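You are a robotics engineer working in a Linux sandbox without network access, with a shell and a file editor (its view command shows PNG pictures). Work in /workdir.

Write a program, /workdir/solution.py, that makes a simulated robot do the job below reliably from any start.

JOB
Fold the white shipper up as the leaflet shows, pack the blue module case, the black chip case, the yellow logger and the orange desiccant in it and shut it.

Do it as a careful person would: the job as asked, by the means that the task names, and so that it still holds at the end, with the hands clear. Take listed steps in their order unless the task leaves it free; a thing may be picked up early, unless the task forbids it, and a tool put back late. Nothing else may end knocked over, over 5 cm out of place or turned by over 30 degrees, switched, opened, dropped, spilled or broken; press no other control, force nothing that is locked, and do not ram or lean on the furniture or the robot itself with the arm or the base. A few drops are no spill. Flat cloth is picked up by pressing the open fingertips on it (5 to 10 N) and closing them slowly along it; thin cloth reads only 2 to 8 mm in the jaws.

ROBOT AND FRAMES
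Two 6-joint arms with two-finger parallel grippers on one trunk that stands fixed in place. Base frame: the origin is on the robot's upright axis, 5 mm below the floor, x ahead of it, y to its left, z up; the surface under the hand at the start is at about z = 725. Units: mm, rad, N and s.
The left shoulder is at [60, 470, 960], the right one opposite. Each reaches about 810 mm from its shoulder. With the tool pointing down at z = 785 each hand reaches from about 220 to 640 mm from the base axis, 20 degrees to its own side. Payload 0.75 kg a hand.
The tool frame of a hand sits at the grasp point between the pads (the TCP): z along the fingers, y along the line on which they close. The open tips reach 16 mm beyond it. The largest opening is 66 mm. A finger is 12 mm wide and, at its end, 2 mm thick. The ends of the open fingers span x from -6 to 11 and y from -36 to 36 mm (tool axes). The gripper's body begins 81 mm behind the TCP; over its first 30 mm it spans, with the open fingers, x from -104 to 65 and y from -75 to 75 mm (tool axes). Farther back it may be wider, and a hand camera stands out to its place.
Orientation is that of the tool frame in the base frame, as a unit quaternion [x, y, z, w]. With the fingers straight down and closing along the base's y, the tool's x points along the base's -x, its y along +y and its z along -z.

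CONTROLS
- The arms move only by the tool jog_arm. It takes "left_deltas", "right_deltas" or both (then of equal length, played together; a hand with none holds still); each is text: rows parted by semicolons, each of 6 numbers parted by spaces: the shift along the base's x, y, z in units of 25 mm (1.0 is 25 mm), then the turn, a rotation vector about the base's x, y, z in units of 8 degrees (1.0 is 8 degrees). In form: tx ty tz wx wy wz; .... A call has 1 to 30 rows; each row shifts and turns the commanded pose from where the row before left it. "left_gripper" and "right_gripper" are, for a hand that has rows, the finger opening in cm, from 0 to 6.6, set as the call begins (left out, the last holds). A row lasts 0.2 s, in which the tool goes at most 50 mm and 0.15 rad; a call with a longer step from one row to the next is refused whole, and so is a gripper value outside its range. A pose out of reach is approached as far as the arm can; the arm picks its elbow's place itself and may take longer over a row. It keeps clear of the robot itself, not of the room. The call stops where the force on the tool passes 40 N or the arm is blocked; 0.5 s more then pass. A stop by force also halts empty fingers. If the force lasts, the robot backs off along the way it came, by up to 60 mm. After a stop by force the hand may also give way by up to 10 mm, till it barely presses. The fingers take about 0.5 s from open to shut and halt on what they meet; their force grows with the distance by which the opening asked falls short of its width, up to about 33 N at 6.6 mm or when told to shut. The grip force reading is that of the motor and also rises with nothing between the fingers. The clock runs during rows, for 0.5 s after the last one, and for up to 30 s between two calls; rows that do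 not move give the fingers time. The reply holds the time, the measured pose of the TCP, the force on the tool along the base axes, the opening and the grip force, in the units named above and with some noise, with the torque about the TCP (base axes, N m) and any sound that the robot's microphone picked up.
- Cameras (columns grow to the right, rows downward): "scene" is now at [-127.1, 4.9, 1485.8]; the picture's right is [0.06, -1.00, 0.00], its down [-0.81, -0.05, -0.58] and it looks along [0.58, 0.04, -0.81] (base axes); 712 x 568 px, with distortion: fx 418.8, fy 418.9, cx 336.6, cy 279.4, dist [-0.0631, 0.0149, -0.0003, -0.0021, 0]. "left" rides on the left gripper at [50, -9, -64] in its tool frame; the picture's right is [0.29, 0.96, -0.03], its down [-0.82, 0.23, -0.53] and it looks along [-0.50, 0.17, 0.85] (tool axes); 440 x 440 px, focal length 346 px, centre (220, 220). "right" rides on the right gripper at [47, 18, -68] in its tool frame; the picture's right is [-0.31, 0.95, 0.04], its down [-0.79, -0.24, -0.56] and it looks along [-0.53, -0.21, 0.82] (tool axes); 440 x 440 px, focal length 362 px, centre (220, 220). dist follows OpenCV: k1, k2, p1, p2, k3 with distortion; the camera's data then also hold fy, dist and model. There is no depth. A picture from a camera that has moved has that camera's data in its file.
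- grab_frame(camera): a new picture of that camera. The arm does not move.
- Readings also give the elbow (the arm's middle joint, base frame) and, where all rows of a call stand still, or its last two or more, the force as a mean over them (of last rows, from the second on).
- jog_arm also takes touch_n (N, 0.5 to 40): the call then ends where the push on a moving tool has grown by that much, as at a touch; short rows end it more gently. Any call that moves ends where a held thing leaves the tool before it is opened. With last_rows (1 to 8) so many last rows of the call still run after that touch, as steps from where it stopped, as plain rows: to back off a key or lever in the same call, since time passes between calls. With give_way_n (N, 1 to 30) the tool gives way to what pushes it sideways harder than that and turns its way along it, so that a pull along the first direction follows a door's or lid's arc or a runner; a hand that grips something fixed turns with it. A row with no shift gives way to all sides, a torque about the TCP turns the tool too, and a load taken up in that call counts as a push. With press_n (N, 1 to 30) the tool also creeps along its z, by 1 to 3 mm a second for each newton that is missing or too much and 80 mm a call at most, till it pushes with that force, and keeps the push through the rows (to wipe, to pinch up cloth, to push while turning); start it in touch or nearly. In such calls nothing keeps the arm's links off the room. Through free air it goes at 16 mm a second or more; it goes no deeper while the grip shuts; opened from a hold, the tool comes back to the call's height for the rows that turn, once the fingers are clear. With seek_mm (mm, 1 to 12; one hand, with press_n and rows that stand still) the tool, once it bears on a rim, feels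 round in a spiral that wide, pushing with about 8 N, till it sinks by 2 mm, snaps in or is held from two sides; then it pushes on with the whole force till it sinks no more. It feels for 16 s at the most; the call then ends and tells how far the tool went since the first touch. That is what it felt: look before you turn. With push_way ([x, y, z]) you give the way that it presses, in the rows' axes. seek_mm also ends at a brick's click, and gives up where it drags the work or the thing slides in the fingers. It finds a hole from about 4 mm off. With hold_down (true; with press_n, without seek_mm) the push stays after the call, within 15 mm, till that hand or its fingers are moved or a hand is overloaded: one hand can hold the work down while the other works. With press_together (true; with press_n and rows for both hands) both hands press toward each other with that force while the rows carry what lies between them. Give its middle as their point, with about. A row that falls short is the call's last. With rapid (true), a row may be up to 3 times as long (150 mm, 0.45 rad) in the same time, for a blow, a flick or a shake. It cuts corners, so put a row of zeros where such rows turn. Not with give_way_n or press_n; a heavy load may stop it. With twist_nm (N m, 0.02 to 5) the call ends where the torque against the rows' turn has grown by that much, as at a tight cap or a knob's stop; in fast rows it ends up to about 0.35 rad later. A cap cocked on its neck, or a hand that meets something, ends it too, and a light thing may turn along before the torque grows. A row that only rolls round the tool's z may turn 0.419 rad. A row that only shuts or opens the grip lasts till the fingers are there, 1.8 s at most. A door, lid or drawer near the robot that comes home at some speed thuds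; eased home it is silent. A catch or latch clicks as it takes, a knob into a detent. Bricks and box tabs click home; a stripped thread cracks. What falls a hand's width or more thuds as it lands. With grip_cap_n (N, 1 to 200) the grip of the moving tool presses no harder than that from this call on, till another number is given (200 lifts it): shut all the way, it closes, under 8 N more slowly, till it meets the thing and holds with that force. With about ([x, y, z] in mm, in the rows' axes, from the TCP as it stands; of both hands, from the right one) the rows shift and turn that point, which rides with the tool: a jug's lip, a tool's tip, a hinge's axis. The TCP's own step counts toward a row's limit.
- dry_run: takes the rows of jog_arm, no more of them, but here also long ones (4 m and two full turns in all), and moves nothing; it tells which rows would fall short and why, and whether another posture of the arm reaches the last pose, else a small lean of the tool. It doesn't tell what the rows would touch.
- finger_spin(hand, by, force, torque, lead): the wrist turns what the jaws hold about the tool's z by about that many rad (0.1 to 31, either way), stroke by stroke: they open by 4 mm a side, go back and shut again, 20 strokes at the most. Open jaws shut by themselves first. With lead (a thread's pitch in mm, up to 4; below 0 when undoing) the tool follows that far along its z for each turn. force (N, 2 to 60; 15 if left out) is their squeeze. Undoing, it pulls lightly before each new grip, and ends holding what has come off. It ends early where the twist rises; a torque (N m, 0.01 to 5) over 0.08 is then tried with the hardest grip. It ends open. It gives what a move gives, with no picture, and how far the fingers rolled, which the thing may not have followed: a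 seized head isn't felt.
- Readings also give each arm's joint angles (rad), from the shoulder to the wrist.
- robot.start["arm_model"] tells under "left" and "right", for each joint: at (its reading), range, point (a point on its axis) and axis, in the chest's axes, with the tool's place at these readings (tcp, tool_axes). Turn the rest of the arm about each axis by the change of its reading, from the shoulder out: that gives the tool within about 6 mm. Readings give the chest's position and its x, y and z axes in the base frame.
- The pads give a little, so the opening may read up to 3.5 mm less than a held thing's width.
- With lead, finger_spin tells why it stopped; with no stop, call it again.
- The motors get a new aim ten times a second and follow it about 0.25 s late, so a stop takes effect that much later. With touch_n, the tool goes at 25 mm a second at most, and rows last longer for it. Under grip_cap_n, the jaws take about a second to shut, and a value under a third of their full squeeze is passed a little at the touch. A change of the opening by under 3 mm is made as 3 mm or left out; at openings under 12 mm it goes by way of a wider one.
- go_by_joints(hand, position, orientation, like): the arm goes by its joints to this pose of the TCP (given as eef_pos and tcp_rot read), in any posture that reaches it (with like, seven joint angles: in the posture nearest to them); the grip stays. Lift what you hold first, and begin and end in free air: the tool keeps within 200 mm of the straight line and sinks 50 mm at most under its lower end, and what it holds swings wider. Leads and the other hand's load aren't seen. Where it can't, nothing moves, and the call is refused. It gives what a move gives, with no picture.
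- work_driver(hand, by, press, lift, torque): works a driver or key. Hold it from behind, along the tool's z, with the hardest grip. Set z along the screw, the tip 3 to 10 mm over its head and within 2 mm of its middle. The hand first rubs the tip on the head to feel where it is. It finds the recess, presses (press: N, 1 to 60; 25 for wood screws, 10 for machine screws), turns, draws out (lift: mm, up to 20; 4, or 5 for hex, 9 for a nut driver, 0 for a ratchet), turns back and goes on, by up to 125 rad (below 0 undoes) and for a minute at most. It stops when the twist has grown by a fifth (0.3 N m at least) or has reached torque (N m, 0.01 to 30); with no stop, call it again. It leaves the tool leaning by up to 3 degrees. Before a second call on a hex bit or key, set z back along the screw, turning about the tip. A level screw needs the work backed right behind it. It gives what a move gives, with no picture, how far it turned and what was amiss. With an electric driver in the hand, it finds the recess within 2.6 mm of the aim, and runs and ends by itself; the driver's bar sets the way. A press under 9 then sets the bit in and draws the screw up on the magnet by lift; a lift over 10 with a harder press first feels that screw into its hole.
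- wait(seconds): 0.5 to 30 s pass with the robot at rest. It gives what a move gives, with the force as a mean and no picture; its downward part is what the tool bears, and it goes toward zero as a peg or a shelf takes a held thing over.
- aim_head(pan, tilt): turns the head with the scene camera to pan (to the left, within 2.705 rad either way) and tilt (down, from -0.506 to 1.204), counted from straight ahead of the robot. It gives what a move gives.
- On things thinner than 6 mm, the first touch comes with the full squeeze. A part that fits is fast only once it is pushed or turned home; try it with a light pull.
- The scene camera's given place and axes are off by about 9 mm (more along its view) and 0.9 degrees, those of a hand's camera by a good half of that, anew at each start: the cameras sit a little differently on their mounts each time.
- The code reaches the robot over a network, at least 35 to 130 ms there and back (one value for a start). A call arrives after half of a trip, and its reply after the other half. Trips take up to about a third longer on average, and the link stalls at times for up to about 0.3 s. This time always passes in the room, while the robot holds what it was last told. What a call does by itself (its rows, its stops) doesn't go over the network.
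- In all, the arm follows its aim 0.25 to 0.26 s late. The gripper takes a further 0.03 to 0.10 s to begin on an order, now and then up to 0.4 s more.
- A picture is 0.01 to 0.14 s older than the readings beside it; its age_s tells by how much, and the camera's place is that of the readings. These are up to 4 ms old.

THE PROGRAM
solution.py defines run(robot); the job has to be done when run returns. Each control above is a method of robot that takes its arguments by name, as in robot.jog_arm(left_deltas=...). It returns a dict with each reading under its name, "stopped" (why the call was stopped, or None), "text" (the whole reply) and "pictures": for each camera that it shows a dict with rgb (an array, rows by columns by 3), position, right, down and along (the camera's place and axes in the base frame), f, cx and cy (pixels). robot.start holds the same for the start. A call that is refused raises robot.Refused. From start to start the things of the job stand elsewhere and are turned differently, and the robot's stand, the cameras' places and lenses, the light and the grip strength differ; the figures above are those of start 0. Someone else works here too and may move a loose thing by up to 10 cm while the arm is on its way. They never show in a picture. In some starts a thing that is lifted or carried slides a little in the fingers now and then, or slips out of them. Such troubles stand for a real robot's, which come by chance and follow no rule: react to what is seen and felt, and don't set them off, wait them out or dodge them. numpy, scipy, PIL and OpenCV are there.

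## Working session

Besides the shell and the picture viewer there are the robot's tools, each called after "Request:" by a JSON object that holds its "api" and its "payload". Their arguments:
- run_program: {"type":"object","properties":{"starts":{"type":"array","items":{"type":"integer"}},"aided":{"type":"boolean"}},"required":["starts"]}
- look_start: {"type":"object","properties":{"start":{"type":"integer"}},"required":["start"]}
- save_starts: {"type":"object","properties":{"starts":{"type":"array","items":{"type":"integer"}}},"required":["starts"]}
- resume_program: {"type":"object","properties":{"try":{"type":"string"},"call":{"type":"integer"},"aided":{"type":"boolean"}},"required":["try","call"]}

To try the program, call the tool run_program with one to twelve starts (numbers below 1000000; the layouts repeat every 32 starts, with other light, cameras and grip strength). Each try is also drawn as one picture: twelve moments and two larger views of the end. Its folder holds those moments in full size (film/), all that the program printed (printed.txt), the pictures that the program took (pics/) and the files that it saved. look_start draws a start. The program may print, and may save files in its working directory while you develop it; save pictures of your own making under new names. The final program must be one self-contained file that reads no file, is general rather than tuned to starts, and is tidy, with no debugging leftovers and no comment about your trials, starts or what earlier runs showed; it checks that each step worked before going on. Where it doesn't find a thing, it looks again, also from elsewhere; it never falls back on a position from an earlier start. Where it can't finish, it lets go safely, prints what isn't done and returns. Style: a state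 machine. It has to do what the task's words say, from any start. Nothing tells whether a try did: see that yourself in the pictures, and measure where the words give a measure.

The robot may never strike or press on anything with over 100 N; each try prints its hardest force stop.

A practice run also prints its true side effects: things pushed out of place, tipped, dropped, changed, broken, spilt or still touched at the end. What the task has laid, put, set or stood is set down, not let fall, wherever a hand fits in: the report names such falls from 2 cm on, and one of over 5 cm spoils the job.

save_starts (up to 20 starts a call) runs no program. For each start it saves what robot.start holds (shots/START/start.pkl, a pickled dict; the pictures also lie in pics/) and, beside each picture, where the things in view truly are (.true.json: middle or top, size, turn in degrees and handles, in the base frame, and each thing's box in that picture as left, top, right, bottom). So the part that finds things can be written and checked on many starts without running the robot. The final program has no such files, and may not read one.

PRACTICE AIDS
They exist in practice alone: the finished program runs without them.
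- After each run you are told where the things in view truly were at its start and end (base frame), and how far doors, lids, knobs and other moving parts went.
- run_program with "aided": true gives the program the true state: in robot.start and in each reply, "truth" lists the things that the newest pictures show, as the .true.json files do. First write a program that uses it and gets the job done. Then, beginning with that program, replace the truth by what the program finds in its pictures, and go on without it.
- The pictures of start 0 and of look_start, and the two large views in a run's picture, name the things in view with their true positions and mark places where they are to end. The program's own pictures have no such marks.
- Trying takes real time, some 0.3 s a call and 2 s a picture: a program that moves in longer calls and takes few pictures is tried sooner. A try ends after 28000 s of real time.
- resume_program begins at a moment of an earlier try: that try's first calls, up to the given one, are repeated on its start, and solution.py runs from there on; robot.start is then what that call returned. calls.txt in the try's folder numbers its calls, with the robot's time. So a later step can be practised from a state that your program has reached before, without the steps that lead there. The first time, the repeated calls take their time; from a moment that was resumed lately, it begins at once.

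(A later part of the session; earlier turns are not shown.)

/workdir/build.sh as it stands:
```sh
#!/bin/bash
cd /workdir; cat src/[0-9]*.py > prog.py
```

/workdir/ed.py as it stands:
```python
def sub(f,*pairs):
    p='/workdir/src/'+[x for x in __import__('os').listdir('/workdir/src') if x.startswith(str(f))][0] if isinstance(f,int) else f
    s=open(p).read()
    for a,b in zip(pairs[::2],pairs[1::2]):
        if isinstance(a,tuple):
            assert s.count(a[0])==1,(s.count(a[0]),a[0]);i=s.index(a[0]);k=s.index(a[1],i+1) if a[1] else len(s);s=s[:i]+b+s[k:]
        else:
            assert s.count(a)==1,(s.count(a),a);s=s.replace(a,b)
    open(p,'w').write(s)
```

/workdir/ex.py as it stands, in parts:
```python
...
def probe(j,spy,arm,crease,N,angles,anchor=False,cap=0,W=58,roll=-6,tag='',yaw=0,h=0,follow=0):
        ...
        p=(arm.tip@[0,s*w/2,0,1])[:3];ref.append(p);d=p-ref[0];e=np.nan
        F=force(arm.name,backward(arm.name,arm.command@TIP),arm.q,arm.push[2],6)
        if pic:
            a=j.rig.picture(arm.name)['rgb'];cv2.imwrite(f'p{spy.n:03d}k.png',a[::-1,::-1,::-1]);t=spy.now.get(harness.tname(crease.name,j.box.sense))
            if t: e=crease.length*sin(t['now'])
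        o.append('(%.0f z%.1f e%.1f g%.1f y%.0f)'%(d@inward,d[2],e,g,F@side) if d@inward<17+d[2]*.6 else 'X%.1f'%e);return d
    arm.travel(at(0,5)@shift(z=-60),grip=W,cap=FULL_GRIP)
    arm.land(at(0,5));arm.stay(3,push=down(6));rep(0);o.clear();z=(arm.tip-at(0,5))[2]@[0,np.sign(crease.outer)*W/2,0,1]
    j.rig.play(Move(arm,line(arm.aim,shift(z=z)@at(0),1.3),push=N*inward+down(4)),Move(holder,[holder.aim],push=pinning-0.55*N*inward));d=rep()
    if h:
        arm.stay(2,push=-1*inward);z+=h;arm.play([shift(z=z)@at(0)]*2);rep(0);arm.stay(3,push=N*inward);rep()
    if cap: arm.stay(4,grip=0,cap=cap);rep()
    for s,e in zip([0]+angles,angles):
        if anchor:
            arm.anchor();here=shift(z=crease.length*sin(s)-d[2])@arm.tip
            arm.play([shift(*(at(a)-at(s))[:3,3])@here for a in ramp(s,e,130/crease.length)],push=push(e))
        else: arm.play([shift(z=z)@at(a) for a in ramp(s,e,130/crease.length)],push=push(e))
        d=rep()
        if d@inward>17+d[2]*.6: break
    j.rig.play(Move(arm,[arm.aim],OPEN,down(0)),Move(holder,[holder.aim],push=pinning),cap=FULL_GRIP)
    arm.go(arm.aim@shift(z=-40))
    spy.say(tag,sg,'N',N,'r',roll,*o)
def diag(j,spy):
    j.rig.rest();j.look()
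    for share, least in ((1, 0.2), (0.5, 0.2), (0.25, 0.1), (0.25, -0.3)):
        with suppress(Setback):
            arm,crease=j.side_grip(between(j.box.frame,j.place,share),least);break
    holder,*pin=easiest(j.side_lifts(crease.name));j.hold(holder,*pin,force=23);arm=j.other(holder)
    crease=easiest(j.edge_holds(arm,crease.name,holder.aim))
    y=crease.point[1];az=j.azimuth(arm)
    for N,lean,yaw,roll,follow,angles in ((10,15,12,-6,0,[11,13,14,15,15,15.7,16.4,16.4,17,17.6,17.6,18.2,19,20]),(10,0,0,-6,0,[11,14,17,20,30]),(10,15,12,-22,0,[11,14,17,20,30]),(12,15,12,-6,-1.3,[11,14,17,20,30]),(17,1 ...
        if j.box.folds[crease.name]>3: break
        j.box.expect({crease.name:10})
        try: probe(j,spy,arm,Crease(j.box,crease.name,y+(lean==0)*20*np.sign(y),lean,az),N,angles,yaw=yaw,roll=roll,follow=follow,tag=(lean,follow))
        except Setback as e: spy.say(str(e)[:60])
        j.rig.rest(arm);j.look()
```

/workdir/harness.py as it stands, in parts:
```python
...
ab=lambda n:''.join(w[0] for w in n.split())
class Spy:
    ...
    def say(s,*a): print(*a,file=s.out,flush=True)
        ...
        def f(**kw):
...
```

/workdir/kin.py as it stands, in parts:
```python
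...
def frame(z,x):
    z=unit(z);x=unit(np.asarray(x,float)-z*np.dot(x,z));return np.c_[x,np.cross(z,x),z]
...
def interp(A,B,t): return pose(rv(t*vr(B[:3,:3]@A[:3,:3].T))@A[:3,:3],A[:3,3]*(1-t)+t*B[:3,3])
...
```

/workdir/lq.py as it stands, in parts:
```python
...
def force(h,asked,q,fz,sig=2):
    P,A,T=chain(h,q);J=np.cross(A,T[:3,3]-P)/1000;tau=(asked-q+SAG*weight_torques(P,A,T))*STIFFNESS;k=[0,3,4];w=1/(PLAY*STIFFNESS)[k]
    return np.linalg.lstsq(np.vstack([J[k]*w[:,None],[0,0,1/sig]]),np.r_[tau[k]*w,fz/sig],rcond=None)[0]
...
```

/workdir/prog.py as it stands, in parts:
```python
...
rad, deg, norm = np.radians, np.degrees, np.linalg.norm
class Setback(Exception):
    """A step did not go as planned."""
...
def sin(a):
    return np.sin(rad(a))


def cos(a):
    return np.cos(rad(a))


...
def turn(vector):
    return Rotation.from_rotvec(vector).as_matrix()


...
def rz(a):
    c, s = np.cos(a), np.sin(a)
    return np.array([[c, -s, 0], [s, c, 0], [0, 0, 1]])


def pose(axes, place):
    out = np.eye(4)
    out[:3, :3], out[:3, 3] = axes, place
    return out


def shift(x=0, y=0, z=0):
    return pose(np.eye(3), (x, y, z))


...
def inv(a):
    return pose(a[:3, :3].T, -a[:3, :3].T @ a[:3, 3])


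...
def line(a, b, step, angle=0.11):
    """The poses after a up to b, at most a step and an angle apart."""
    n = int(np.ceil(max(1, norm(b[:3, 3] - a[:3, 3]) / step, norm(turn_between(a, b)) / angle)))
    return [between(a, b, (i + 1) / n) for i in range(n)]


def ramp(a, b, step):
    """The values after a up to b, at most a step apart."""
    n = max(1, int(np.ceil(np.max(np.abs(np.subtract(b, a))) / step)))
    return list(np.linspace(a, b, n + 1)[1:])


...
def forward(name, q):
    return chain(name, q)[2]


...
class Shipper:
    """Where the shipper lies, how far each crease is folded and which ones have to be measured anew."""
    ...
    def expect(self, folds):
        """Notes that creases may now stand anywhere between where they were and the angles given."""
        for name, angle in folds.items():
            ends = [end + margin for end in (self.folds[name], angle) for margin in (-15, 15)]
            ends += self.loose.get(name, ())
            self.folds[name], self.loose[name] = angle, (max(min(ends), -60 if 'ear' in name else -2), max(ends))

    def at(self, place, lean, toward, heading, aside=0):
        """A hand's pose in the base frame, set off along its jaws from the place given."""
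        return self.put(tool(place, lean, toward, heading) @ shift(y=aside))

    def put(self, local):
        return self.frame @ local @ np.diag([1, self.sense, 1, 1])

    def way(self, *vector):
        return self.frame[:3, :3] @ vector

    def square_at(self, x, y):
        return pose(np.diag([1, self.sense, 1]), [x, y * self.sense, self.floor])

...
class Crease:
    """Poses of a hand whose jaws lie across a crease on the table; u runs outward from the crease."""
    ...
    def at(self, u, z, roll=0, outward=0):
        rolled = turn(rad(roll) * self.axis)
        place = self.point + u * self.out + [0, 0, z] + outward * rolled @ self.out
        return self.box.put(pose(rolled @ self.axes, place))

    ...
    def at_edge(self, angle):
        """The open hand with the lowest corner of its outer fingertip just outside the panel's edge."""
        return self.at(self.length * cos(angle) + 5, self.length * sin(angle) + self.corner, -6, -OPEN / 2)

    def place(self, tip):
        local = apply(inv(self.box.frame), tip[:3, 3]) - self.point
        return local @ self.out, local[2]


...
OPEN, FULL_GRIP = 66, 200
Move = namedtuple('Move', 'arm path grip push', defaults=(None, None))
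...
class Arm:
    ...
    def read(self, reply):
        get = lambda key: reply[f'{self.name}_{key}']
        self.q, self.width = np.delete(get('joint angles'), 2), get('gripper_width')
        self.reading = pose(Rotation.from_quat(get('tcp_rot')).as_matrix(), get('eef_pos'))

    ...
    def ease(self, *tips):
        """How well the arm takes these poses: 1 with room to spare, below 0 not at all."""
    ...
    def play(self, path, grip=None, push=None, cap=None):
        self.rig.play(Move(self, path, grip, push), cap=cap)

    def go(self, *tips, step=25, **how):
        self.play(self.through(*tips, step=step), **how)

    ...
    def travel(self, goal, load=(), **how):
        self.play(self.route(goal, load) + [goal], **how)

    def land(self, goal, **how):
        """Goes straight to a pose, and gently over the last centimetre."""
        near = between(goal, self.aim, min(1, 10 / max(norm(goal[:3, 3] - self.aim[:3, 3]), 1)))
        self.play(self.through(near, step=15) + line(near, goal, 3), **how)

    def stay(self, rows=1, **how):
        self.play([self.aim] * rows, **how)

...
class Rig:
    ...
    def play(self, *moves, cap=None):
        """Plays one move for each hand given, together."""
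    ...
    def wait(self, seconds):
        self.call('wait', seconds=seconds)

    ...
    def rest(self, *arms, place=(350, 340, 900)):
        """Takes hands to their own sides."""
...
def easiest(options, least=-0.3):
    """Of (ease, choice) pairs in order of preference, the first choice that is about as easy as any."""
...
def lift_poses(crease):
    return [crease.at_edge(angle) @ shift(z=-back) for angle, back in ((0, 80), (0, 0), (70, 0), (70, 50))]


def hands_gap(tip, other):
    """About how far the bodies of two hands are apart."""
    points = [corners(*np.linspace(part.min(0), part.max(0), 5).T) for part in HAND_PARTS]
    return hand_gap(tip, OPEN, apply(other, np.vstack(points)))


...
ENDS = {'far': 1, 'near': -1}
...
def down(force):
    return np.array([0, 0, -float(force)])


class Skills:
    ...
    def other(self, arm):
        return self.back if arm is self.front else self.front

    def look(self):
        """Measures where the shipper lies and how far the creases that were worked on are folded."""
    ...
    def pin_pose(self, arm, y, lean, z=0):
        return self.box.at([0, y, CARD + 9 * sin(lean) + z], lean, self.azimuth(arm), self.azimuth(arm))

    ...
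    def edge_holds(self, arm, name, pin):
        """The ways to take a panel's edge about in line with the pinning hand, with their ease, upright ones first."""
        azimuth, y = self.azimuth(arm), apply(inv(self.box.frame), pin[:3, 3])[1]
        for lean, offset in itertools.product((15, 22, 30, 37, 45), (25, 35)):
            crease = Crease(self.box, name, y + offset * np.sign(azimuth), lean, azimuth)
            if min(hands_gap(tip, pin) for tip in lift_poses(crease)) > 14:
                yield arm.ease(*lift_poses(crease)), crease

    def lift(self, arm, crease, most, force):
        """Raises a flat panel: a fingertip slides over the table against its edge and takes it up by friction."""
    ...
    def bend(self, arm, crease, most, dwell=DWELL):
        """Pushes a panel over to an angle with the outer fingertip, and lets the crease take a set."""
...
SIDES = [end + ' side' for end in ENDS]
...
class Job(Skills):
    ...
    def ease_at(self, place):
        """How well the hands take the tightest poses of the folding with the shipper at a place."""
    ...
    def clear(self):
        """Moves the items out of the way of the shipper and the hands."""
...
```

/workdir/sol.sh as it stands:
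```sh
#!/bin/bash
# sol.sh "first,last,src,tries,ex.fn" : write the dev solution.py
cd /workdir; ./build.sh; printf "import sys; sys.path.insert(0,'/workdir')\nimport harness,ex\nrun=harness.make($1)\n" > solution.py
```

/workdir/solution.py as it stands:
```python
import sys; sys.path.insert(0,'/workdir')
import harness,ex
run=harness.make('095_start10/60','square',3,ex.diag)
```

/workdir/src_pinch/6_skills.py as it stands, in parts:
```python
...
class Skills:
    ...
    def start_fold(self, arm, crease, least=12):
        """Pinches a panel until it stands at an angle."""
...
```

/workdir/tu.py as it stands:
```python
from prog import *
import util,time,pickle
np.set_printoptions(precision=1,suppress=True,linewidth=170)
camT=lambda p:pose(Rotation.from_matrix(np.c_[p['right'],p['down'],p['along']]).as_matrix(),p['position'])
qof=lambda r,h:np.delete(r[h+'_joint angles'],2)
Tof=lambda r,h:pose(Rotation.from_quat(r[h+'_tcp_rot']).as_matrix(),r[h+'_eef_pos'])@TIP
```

```bash
cd /workdir && cat runs/102*/out.txt | cut -c1-520
```

```text
60 square
(15, 0) 1.0 N 10 r -6 (6 z-0.2 e-0.0 g4.3 y2) (7 z7.6 e8.2 g6.6 y2) (7 z9.6 e9.3 g6.2 y1) (7 z9.5 e9.7 g6.7 y0) (7 z11.0 e11.3 g4.6 y1) (7 z11.0 e11.3 g4.0 y1) (7 z11.0 e11.3 g4.6 y0) (8 z11.9 e11.7 g3.9 y0) (8 z11.9 e11.7 g4.3 y0) (8 z11.9 e11.7 g3.8 y-1) (8 z11.9 e11.9 g4.6 y-1) (8 z11.9 e11.9 g3.9 y-1) (8 z11.9 e11.9 g3.7 y-2) (7 z11.8 e12.0 g4.1 y-2) X0.2
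  look 105 ns=-1/0
(0, 0) 1.0 N 10 r -6 (3 z-0.6 e0.2 g4.3 y1) (4 z7.4 e7.7 g5.5 y1) (4 z10.4 e10.0 g4.4 y2) (5 z11.8 e11.7 g4.7 y-1) (6 z13.2 e12.7 g4.5 y-2) (7 z19.8 e19.4 g4.2 y-2)
  look 124 ns=4/5
```

```bash
cd /workdir; python3 - <<'E'
s=open('ex.py').read()
a=s.index("    for N,lean,yaw,roll,follow,angles in")
s=s[:a]+'''    for N,cap,angles in ((16,0,[6,12]),(14,7,[6,12]),(12,8,[6,12]),(19,0,[6,12]),(15,7.5,[11,17,24,32,42,55,70]),(18,0,[11,17,24,32,42,55,70])):
        if j.box.folds[crease.name]>3: break
        j.box.expect({crease.name:angles[-1]/2})
        try: probe(j,spy,arm,Crease(j.box,crease.name,y,15,az),N,angles,yaw=12,cap=cap,tag=cap);spy.say((holder.tip-holder.aim)[:3,3])
        except Setback as e: spy.say(str(e)[:60]);break
        j.rig.rest(arm);j.look()
'''
s=s.replace("force=23","force=20").replace("Move(holder,[holder.aim],push=pinning-0.55*N*inward)","Move(holder,[holder.aim]*7,push=pinning-0.6*N*inward)").replace("Move(holder,[holder.aim],push=pinning)","Move(holder,[holder.aim]*5,push=pinning)")
open('ex.py','w').write(s)
E
```

```text
(no output)
```

Request:
{"api": "resume_program", "payload": {"try": "095_start10", "call": 60, "aided": true}}

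```text
start 10: the program ran to its end; ended at 266 s after 83 calls; force stops 0; side effects: shipper is still touched; picture: runs/103_start10/film.png
truly, at the start (base frame, mm): white shipper middle [477.0, 22.0, 716.0], turned 179.0 degrees; blue module case middle [531.0, 472.0, 723.0], turned 70.0 degrees; white shipper inside top [477.0, 20.0, 717.0], turned 179.0 degrees; black chip case middle [321.0, -405.0, 723.0], turned -74.0 degrees; yellow logger middle [259.0, -496.0, 723.0], turned -22.0 degrees; orange desiccant middle [506.0, 309.0, 724.0], turned 175.0 degrees; white shipper right front ear middle [353.0, 136.0, 716.0], turned to -0.0 degrees (shut 90.0, open 0.0); white shipper wall top middle [479.0, 161.0, 716.0], turned to -0.0 degrees (shut 90.0, open 0.0); white shipper front wall middle [479.0, 133.0, 716.0], turned to -0.0 degrees (shut 90.0, open 0.0); white shipper inner wall middle [480.0, 188.0, 716.0], turned to -0.0 degrees (shut 90.0, open 0.0); white shipper right side middle [351.0, 24.0, 716.0], turned to 0.0 degrees (shut 90.0, open 0.0); white shipper right lid wing middle [357.0, -197.0, 716.0], turned to 0.0 degrees (shut 90.0, open 0.0); white shipper lid middle [473.0, -196.0, 716.0], turned to 0.0 degrees (shut 90.0, open 0.0); white shipper right back ear middle [349.0, -87.0, 716.0], turned to 0.0 degrees (shut 90.0, open 0.0); white shipper left front ear middle [605.0, 132.0, 716.0], turned to -0.0 degrees (shut 90.0, open 0.0); white shipper lid flap middle [471.0, -297.0, 716.0], turned to 0.0 degrees (shut 90.0, open 0.0)
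truly, at the end (base frame, mm): white shipper middle [479.0, 22.0, 716.0], turned 178.0 degrees; blue module case middle [531.0, 472.0, 723.0], turned 70.0 degrees; white shipper inside top [479.0, 20.0, 717.0], turned 178.0 degrees; black chip case middle [321.0, -405.0, 723.0], turned -74.0 degrees; yellow logger middle [259.0, -496.0, 723.0], turned -22.0 degrees; orange desiccant middle [506.0, 309.0, 724.0], turned 175.0 degrees; white shipper back wall middle [474.0, -90.0, 716.0], turned to 0.0 degrees (shut 90.0, open 0.0); white shipper front wall middle [483.0, 133.0, 716.0], turned to 0.0 degrees (shut 90.0, open 0.0); white shipper right side middle [353.0, 27.0, 718.0], turned to 4.3 degrees (shut 90.0, open 0.0); white shipper left side middle [605.0, 17.0, 716.0], turned to 0.0 degrees (shut 90.0, open 0.0); white shipper wall top middle [484.0, 161.0, 716.0], turned to -0.0 degrees (shut 90.0, open 0.0); white shipper right back ear middle [349.0, -84.0, 718.0], turned to 0.1 degrees (shut 90.0, open 0.0); white shipper right front ear middle [357.0, 139.0, 718.0], turned to 0.0 degrees (shut 90.0, open 0.0); white shipper inner wall middle [485.0, 188.0, 716.0], turned to -0.0 degrees (shut 90.0, open 0.0); white shipper left front ear middle [609.0, 129.0, 716.0], turned to 0.0 degrees (shut 90.0, open 0.0); white shipper lid middle [470.0, -195.0, 716.0], turned to -0.0 degrees (shut 90.0, open 0.0)
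truly, parts that move: white shipper right front ear turns from 90 (shut) to 0 (open) degrees: -0 at the start, -0 to -0 on the way, 0 at the end; white shipper wall top turns from 90 (shut) to 0 (open) degrees: -0 at the start, -0 to -0 on the way, -0 at the end; white shipper front wall turns from 90 (shut) to 0 (open) degrees: -0 at the start, -0 to -0 on the way, 0 at the end; white shipper inner wall turns from 90 (shut) to 0 (open) degrees: -0 at the start, -0 to -0 on the way, -0 at the end; white shipper right side turns from 90 (shut) to 0 (open) degrees: 0 at the start, 0 to 18.9 on the way, 4.3 at the end; white shipper right lid wing turns from 90 (shut) to 0 (open) degrees: 0 at the start, 0 to 0 on the way, 0 at the end; white shipper lid turns from 90 (shut) to 0 (open) degrees: 0 at the start, 0 to 0 on the way, -0 at the end; white shipper right back ear turns from 90 (shut) to 0 (open) degrees: 0 at the start, 0 to 0.1 on the way, 0.1 at the end
```

```bash
cd /workdir && cat runs/103*/out.txt | cut -c1-520
```

```text
60 square
0 1.0 N 16 r -6 (7 z-0.2 e-0.0 g6.3 y1) (7 z4.3 e4.9 g7.5 y4) (8 z9.6 e9.4 g6.8 y4)
[0.  0.2 0.2]
  look 81 ns=-1/0
7 1.0 N 14 r -6 (5 z-0.5 e0.0 g4.5 y2) (5 z-0.5 e-0.0 g4.6 y2) (6 z5.4 e5.5 g7.0 y2) (6 z8.5 e8.8 g5.6 y1)
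[-0.5 -0.3 -0.9]
  look 96 ns=-1/0
8 1.0 N 12 r -6 (5 z-0.1 e0.0 g4.6 y2) (5 z0.0 e0.0 g4.9 y2) (6 z5.6 e5.5 g7.0 y2) (6 z10.7 e10.9 g5.0 y2)
[0.2 0.  0.2]
  look 111 ns=-1/0
0 1.0 N 19 r -6 (7 z0.2 e0.4 g8.0 y2) (7 z3.9 e4.5 g9.0 y0) (8 z9.0 e9.7 g9.3 y-1)
[-0.9 -0.4 -0.4]
  look 124 ns=-1/0
7.5 1.0 N 15 r -6 (6 z-0.3 e-0.0 g5.7 y-0) (6 z-0.1 e-0.0 g5.8 y-0) (8 z7.5 e7.9 g6.7 y-0) (8 z10.8 e11.3 g7.7 y-4) (10 z16.0 e15.8 g5.4 y-5) X3.7
[-0.4 -0.4  0. ]
  look 143 ns=3/4
```

```bash
cd /workdir && export OMP_NUM_THREADS=1 OPENBLAS_NUM_THREADS=1; python3 - <<'E'
from lq import *
for d in ('095_start4','095_start28'):
  L=pickle.load(open(f'runs/{d}/log.pkl','rb'))
  for e in L:
    w=[x[0] for x in e['where']]
    if e['w']>10 and ('lift' in w or 'bend' in w):
        b=Shipper(e['B']);f=e['flaws'];tip=lambda q:f.root@forward(e['h'],q+f.joints)
        P=lambda c,q:max(c.place(tip(q)@shift(9,s*33,0)) for s in(1,-1))
        c=max((Crease(b,n,0,0,0) for n in ('far side','near side')),key=lambda c:P(c,e['q'])[0])
        u,z=P(c,e['q']);U,Z=P(c,e['target'])
        if 15<z<52 and -45<u<30:
            F=force(e['h'],e['asked'],e['q'],0,15);print(e['n'],w[-3],ab(c.name),np.array([u,z,U,Z]).round(),'est in/z',np.array([-F@b.way(*c.out),F[2]]),'read',np.array([np.dot(e['F'],b.way(*c.out)),-e['F'][2]]),'ff',np.array([-e['push']@b.way(*c.out),e['push'][2]]))
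E
```

```text
91 play ns [26. 25. 37. 20.] est in/z [-7.   4.3] read [1.2 4.1] ff [10.5 -1.1]
109 play ns [ 3. 44.  6. 46.] est in/z [-4.5  0. ] read [ 6.  -2.4] ff [ 5. -4.]
110 lift ns [ 4. 44.  6. 46.] est in/z [-6.8  0.9] read [ 2.1 -0.7] ff [ 0. -0.]
126 play ns [ 5. 43.  6. 46.] est in/z [-9.8  3.3] read [ 5.9 -2.1] ff [ 5.1 -4.5]
127 lift ns [ 6. 44.  6. 46.] est in/z [-10.3   5. ] read [ 2.7 -0.4] ff [ 0. -0.]
143 play ns [20. 43. 17. 47.] est in/z [-4.4  3.6] read [11.8 -2.1] ff [ 4.6 -3.1]
144 lift ns [20. 43. 17. 47.] est in/z [-6.6  8.8] read [ 5.4 -1.6] ff [ 0. -0.]
256 play fs [16. 41. 16. 46.] est in/z [3.5 1.9] read [14.4  2.1] ff [ 5. -4.]
257 lift fs [18. 42. 16. 46.] est in/z [0.1 5. ] read [9.7 4.5] ff [ 0. -0.]
263 play fs [-21.  26. -32.  20.] est in/z [ 2.  -1.8] read [ 4.2 -6. ] ff [ 0. -0.]
264 play fs [-21.  24. -43.  16.] est in/z [4.3 6.8] read [ 7.2 -9. ] ff [ 0. -0.]
265 play fs [-25.  26. -53.  13.] est in/z [ 3.5 10.9] read [13.4  1.2] ff [ 0. -0.]
266 play fs [-26.  24. -59.   9.] est in/z [-0.4  1. ] read [  8.4 -11.8] ff [ 0. -0.]
267 play fs [-28.  22. -65.   7.] est in/z [ 1.2 -3.9] read [ 11.2 -10.4] ff [ 0. -0.]
268 play fs [-31.  24. -69.   7.] est in/z [1.7 6.3] read [15.  -1.7] ff [ 0. -0.]
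270 play fs [12. 36. 12. 36.] est in/z [0.8 8.9] read [-6.  -1.8] ff [ 0. -0.]
274 play ns [-22.  24. -32.  20.] est in/z [4.6 7.8] read [  8.  -10.5] ff [ 0. -0.]
275 play ns [-23.  22. -41.  17.] est in/z [ 8.4 11.8] read [ 11.9 -11.5] ff [ 0. -0.]
276 play ns [-24.  22. -50.  16.] est in/z [ 8.2 15.5] read [ 11.3 -10.3] ff [ 0. -0.]
277 play ns [-25.  22. -57.  16.] est in/z [ 8.4 15.9] read [13.7 -7.9] ff [ 0. -0.]
278 play ns [-26.  21. -64.  15.] est in/z [ 8.4 14.5] read [ 15.  -10.5] ff [ 0. -0.]
279 play ns [-29.  22. -70.  15.] est in/z [12.4 10.9] read [16.9 -9.7] ff [ 0. -0.]
281 play ns [-2. 41. 12. 36.] est in/z [3.  1.2] read [-9.8  4. ] ff [ 0. -0.]
286 play ns [18. 30. 16. 31.] est in/z [ 2.4 -0.4] read [ 2.8 -3.8] ff [ 0. -0.]
287 play ns [-27.  19. -35.  14.] est in/z [9.9 2.4] read [  6.9 -11.5] ff [ 0. -0.]
288 play ns [-29.  17. -43.  11.] est in/z [ 4.6 10.5] read [  8.4 -11.4] ff [ 0. -0.]
289 play ns [-30.  16. -48.   9.] est in/z [-1.4 11.2] read [  8.4 -10.4] ff [ 0. -0.]
290 play ns [-32.  15. -53.   8.] est in/z [-2.9  7.2] read [ 5.5 -8.5] ff [ 0. -0.]
293 play ns [ 9. 36.  8. 37.] est in/z [3.4 9.3] read [-4.9  5.5] ff [ 0. -0.]
108 play fs [ 2. 37. 15. 46.] est in/z [-2.7 -2.5] read [8.7 3.7] ff [ 4.8 -3.6]
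109 lift fs [10. 42. 15. 46.] est in/z [-3.6 -2.7] read [0.4 5.4] ff [ 0. -0.]
125 play fs [ 8. 39. 12. 45.] est in/z [ 1.  -2.7] read [12.1  4. ] ff [ 5. -4.]
126 lift fs [12. 41. 12. 45.] est in/z [0.5 2.3] read [7.4 5.8] ff [ 0. -0.]
```

```bash
cd /workdir && export OMP_NUM_THREADS=1 OPENBLAS_NUM_THREADS=1; python3 - <<'E'
from ed import sub
sub(2,"""        self.outer = OPEN / 2 * box.sense * np.sign(self.axes[:, 1] @ self.out)
        self.corner = max(9 * sin(lean), -sin(lean))
""","",
("    def at_edge(self, angle):","    def place(self, tip):"),'''    def at_edge(self, angle, slew=0, gap=0):
        """The hand with the lowest corner of its outer fingertip at the panel's edge. A slew makes that corner lead."""
        axes = turn(rad(-6) * self.axis) @ rz(-rad(slew) * np.sign(self.axes[:, 0] @ self.axis)) @ self.axes
        corner = [9, LIFT_WIDTH / 2 * np.sign(axes[:, 1] @ self.out), 0]
        place = self.point + (self.length * cos(angle) + gap) * self.out + [0, 0, self.length * sin(angle)]
        return self.box.put(pose(axes, place - axes @ corner))

''')
sub(4,"OPEN, FULL_GRIP = 66, 200","OPEN, LIFT_WIDTH, FULL_GRIP = 66, 60, 200")
sub(5,("def lift_poses(crease):","def hands_gap"),'''def lift_poses(crease):
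    """The poses between which a lift runs, from the one before it to the one after it."""
    return [crease.at_edge(angle, slew, 5) @ shift(z=-back)
            for angle, slew, back in ((0, 0, 45), (0, SLEW, 0), (0, 0, 0), (70, 0, 0), (70, 0, 30))]


''',"def viewpoints","SLEW = 11\n\n\ndef viewpoints")
sub(6,"lean=40, force=24","lean=40, force=21",("    def lift(self, arm","    def bend(self"),'''    def lift(self, arm, crease, most, force, slew=0):
        """Raises a low panel: a fingertip slides over the table against its edge and takes it up by friction."""
        holder = self.other(arm)
        inward, pinning = -self.box.way(*crease.out), holder.push

        def push(angle):
            along, across = np.interp(angle, (25, 60), (force, force / 2)), min(13 * angle, 160) / crease.length
            return (along * cos(angle) + across * sin(angle)) * inward + down(along * sin(angle) - across * cos(angle))

        arm.go(shift(z=25) @ crease.at_edge(0, slew, 6))
        arm.land(crease.at_edge(0, slew, 6))
        arm.stay(3, push=down(6))
        felt = shift(z=(arm.tip - arm.aim)[2, 3])
        self.box.expect({crease.name: 0.48 * most})
        self.rig.play(Move(arm, line(arm.aim, felt @ crease.at_edge(0, slew), 1.3), push=force * inward + down(4)),
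                      Move(holder, [holder.aim] * 7, push=pinning - 0.6 * force * inward))
        for start, end in ((0, 14), (14, most)):
            arm.play([felt @ crease.at_edge(angle, slew) for angle in ramp(start, end, 130 / crease.length)],
                     grip=0 if slew else None, push=push(0.8 * end), cap=0.7 * force)
        self.rig.wait(4)
        self.rig.play(Move(arm, [arm.aim], LIFT_WIDTH, down(0)), Move(holder, [holder.aim] * 5, push=pinning),
                      cap=FULL_GRIP)

    def start_folds(self, arm, names, most=70, least=14):
        """Lifts panels until they stay up at an angle. A flat one first gets a short lift with a hard push."""
        for force, slew in ((18, SLEW), (20, SLEW), (18, SLEW / 2), (15, SLEW), (21, SLEW), (None, None)):
            low = [name for name in names if self.box.folds[name] < least]
            if not low:
                return
            if force is None:
                raise Setback(f'the {low[0]} does not come up')
            for name in low:
                crease = Crease(self.box, name, 0, 0, 180)
                if name.split()[0] in ENDS:
                    crease = easiest(self.edge_holds(arm, name, self.other(arm).aim))
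                share = min(1, 80 / crease.length)
                arm.travel(lift_poses(crease)[0], grip=LIFT_WIDTH)
                if self.box.folds[name] < 4:
                    self.lift(arm, crease, 28, share * force, slew)
                self.lift(arm, crease, most, share * 10)
                arm.go(lift_poses(crease)[-1])
            self.rig.rest(arm)
            self.look()

''')
E
./build.sh; python3 - <<'E'
import pickle
from prog import *
j,n=pickle.load(open('runs/095_start28/141.pkl','rb'));print(j.box.frame[:2].round(2),j.place[:2,3])
pin=j.pin_pose(j.back,25,40)
for name in SIDES:
  for lean in (15,22,30,37,45):
    c=Crease(j.box,name,-10,lean,-90);print(name,lean,[round(j.front.ease(t),1) for t in lift_poses(c)],[round(hands_gap(t,pin)) for t in lift_poses(c)])
c=Crease(j.box,'near side',-10,15,-90);print((inv(j.box.frame)@c.at_edge(0,11))[:3,0],c.out)
E
```

```text
[[ 1.0000e+00  2.0000e-02  0.0000e+00  4.0665e+02]
 [ 2.0000e-02 -1.0000e+00 -0.0000e+00  5.4300e+01]] [412.  57.]
far side 15 [np.float64(-0.6), -9, -9, np.float64(0.9), np.float64(0.9)] [33, 19, 28, 5, 15]
far side 22 [np.float64(0.7), np.float64(0.3), np.float64(-0.1), 1, 1] [40, 28, 31, 15, 26]
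far side 30 [1, 1, np.float64(0.5), 1, 1] [48, 31, 38, 26, 38]
far side 37 [1, 1, np.float64(0.8), 1, 1] [60, 31, 55, 34, 48]
far side 45 [1, 1, np.float64(0.9), 1, 1] [72, 45, 67, 42, 60]
near side 15 [np.float64(-0.6), np.float64(-0.6), np.float64(-0.3), 1, 1] [33, 19, 28, 5, 15]
near side 22 [np.float64(-0.7), np.float64(-0.3), np.float64(-0.4), np.float64(0.9), 1] [40, 28, 31, 15, 26]
near side 30 [np.float64(-0.7), np.float64(-0.1), np.float64(-0.4), np.float64(0.5), np.float64(0.7)] [48, 31, 38, 26, 38]
near side 37 [np.float64(-0.6), np.float64(0.2), np.float64(-0.4), np.float64(0.6), np.float64(0.7)] [60, 31, 55, 34, 48]
near side 45 [np.float64(-0.8), np.float64(0.5), np.float64(-0.4), 1, 1] [72, 45, 67, 42, 60]
[ 0.21035164 -0.94817905 -0.23813584] [-1.0000000e+00  1.2246468e-16  0.0000000e+00]
```

```bash
cd /workdir && export OMP_NUM_THREADS=1 OPENBLAS_NUM_THREADS=1; sed -i 's/OPEN, LIFT_WIDTH, FULL_GRIP = 66, 60, 200/OPEN, FULL_GRIP = 66, 200/; s/LIFT_WIDTH/OPEN/' src/*.py; python3 - <<'E'
from ed import sub
sub(5,("    return [crease.at_edge(angle, slew, 5)","def hands_gap"),'''    first, last = crease.at_edge(0, 0, 5), crease.at_edge(70, 0, 5)
    return [shift(z=25) @ first, first, crease.at_edge(0, SLEW, 5), last, last @ shift(z=-30)]


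''')
sub(6,"""        arm.go(shift(z=25) @ crease.at_edge(0, slew, 6))
        arm.land(crease.at_edge(0, slew, 6))""","""        arm.go(shift(z=25) @ crease.at_edge(0, slew, 5))
        arm.land(crease.at_edge(0, slew, 5))""")
E
./build.sh; python3 - <<'E'
import pickle
from prog import *
np.set_printoptions(precision=1,suppress=True,linewidth=190)
for r in ('095_start28/141','095_start4/159'):
 j,n=pickle.load(open(f'runs/{r}.pkl','rb'));print(j.place[:2,3])
 for x in range(406,437,6):
  box=Shipper(j.box.square_at(x,-57))
  print(x,np.array([j.front.ease(*lift_poses(Crease(box,n,-10,l,-90))) for n in SIDES for l in (30,37,45)]),np.array([j.front.ease(box.at([0, 170, 9], 40, -90, -90))]),np.array([j.back.ease(*lift_poses(Crease(box,n,200,l,90))) for n in ('far wing','near wing') for l in (22,30)]),np.array([j.back.ease(box.at([-56, -95, 58], 60, 104, 194)),j.back.ease(box.at([0, 25, 9], 40, 90, 90))]))
E
```

```text
[412.  57.]
406 [ 0.6  0.8  0.9 -0.2 -0.1 -0. ] [0.7] [ 1.   1.  -0.1  0.3] [0.3 1. ]
412 [0.3 0.6 0.7 0.2 0.5 0.6] [0.5] [ 1.   1.  -0.   0.3] [0.3 1. ]
418 [0.1 0.4 0.6 0.3 0.7 1. ] [0.4] [ 1.   1.  -0.   0.3] [0.3 1. ]
424 [-0.2  0.2  0.4  0.3  0.7  1. ] [0.2] [1.  1.  0.  0.3] [0.3 1. ]
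430 [-0.6 -0.1  0.1  0.3  0.7  1. ] [0.1] [1.  1.  0.1 0.4] [0.3 1. ]
436 [-1.1 -0.4 -0.1  0.4  0.7  1. ] [-0.1] [1.  1.  0.1 0.4] [0.3 1. ]
[412. -57.]
406 [ 0.8  1.   1.  -0.1 -0.1 -0. ] [0.9] [1.  1.  0.1 0.4] [0.4 1. ]
412 [0.5 0.8 0.9 0.2 0.5 0.6] [0.8] [1.  1.  0.1 0.4] [0.4 1. ]
418 [0.3 0.6 0.7 0.2 0.5 1. ] [0.6] [1.  1.  0.2 0.5] [0.4 1. ]
424 [-0.   0.4  0.6  0.2  0.6  1. ] [0.5] [1.  1.  0.2 0.5] [0.4 1. ]
430 [-0.4  0.1  0.3  0.3  0.6  1. ] [0.3] [1.  1.  0.3 0.5] [0.4 1. ]
436 [-0.8 -0.2  0.1  0.3  0.6  1. ] [0.1] [1.  1.  0.3 0.5] [0.5 1. ]
```

```bash
cd /workdir && export OMP_NUM_THREADS=1 OPENBLAS_NUM_THREADS=1; python3 - <<'E'
from ed import sub
sub(7,("        self.place = easiest((self.ease_at(place)","    def clear(self):"),"""        self.place = self.box.square_at(*FOLDING_PLACE)
        return 'clear'

""","box.square_at(392, 0)","box.square_at(*PACKING_PLACE)","MOST_SETBACKS = 5\n","MOST_SETBACKS = 5\nFOLDING_PLACE, PACKING_PLACE = (419, -57), (392, 0)\n")
E
grep -n "ease_at\|scene\|def " mock.py | cut -c1-200
```

```text
6:def edgepts(P): return np.vstack([np.linspace(a,b,5) for a,b in itertools.combinations(P,2)])
9:    def __init__(s,i): s.start=util.start(i);s.T={h:Tof(s.start,h)@inv(TIP) for h in SIDE};s.w=dict.fromkeys(SIDE,66);s.worst={};s.rows=0;s.held=0
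10:    def note(s,k,v):
12:    def reply(s):
16:    def go_by_joints(s,**k): return s.reply()
17:    def wait(s,seconds): s.rows+=seconds*5;return s.reply()
18:    def jog_arm(s,**k):
24:def one(i):
29:    m.aim_head=lambda **k:m.reply();j.rig.scene=lambda:None;prog.find_blank=lambda v:B;prog.find_camera=lambda *a:0;prog.find_fingers=lambda *a:0;prog.calibrate=lambda *a:(fl,np.eye(4),B,25);j.rig.
31:    def fi(v,n,*a): m.held=I[n].size[1]*(a[-1]<1);return I[n]
33:    def look(): j.box.loose={};j.rig.obstacles=j.box.cloud();m.held=0;return 0
35:    def transfer(n,g,*a):
40:    def play2(*moves,cap=None):
```

```bash
cd /workdir && export OMP_NUM_THREADS=1 OPENBLAS_NUM_THREADS=1; sed -i '29s/j.rig.scene=lambda:None;/j.rig.scene=lambda:None;prog.search_shipper=lambda *a:0;prog.lid_is_down=lambda *a:1;/' mock.py; ./sol.sh "None,None,2"; python3 mock.py 4 5 10 28 | cut -c1-170 | head -24
```

```text
4 419,-57 bla arms:-10@[1583,1190]
5 419,-57 bla ora arms:-13@[1583,1190]
10 419,57 arms:-13@[1583,1190]
28 419,57 yel ora arms:-13@[1583,1190]
```

```bash
cd /workdir && sed -n '1583p;1190p' prog.py; sed -n '40,52p' mock.py | cut -c1-260
```

```text
                arm.travel(lift_poses(crease)[0], grip=OPEN)
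        self.start_folds(self.back, aims)
    def play2(*moves,cap=None):
        A=j.rig.arms;P={h:[a.aim] for h,a in A.items()};P.update({v.arm.name:v.path for v in moves});play(*moves,cap=cap)
        for k in range(0,max(map(len,P.values())),2):
            T={h:p[min(k,len(p)-1)] for h,p in P.items()}
            if norm(T['left'][:3,3]-T['right'][:3,3])<350: m.note('arms',hand_gap(T['left'],m.w['left'],apply(T['right'],np.vstack([edgepts(p) for p in hand_parts(m.w['right'])]))))
            for v in moves:
                h=v.arm.name;q=v.arm.joints(T[h]);H=np.vstack([apply(x,np.vstack(HAND_PARTS)) for x in (T[h],forward(h,q))])
                m.note('body',np.maximum(H[:,0]-197,H[:,2]-870).min());m.note('q5',q[4]);m.note('q3',q[2]);m.note('lim',min(*(HIGH-q),*(q-LOW)))
    j.rig.play=play2
    try:
        while (n:=j.state): j.state=getattr(j,n)();out+=["%d,%d"%tuple(j.place[:2,3])]*(n=="survey")
    except Setback as e: out.append(('SETBACK',n,str(e),[f.lineno for f in traceback.extract_tb(e.__traceback__) if f.filename.endswith('prog.py')][:4]))
    except Exception: out.append(traceback.format_exc()[-400:])
```

```bash
cd /workdir && export OMP_NUM_THREADS=1 OPENBLAS_NUM_THREADS=1; python3 - <<'E'
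from ed import sub
sub(6,("    def start_folds(self","    def bend(self"),'''    def start_fold(self, arm, name, most=70, least=14):
        """Lifts a panel until it stays up at an angle. While it is flat, a short lift with a hard push comes first."""
        tries = [(18, SLEW), (20, SLEW), (18, SLEW / 2), (15, SLEW), (21, SLEW)]
        while self.box.folds[name] < least:
            if not tries:
                raise Setback(f'the {name} does not come up')
            crease = Crease(self.box, name, 0, 0, 180)
            if name.split()[0] in ENDS:
                crease = easiest(self.edge_holds(arm, name, self.other(arm).aim))
            (force, slew), share = tries.pop(0), min(1, 80 / crease.length)
            arm.travel(lift_poses(crease)[0], grip=OPEN)
            if self.box.folds[name] < 4:
                self.lift(arm, crease, 28, share * force, slew)
            self.lift(arm, crease, most, share * 10)
            arm.go(lift_poses(crease)[-1])
            self.rig.rest(arm)
            self.look()

''')
sub(7,"self.start_folds(self.other(holder), [crease.name], least=24)","self.start_fold(self.other(holder), crease.name, least=24)",
"        self.start_folds(self.front, SIDES)\n","        for side in SIDES:\n            self.start_fold(self.front, side)\n",
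"self.start_folds(arm, ['front wall'], most=55, least=9)","self.start_fold(arm, 'front wall', most=55, least=9)",
"        self.start_folds(self.back, aims)\n","        for panel in aims:\n            self.start_fold(self.back, panel)\n")
E
./sol.sh "None,None,2"; python3 mock.py 4 5 10 28 | cut -c1-170 | head -24
```

```text
4 419,-57 bla
5 419,-57 bla ora
10 419,57
28 419,57 yel ora
```

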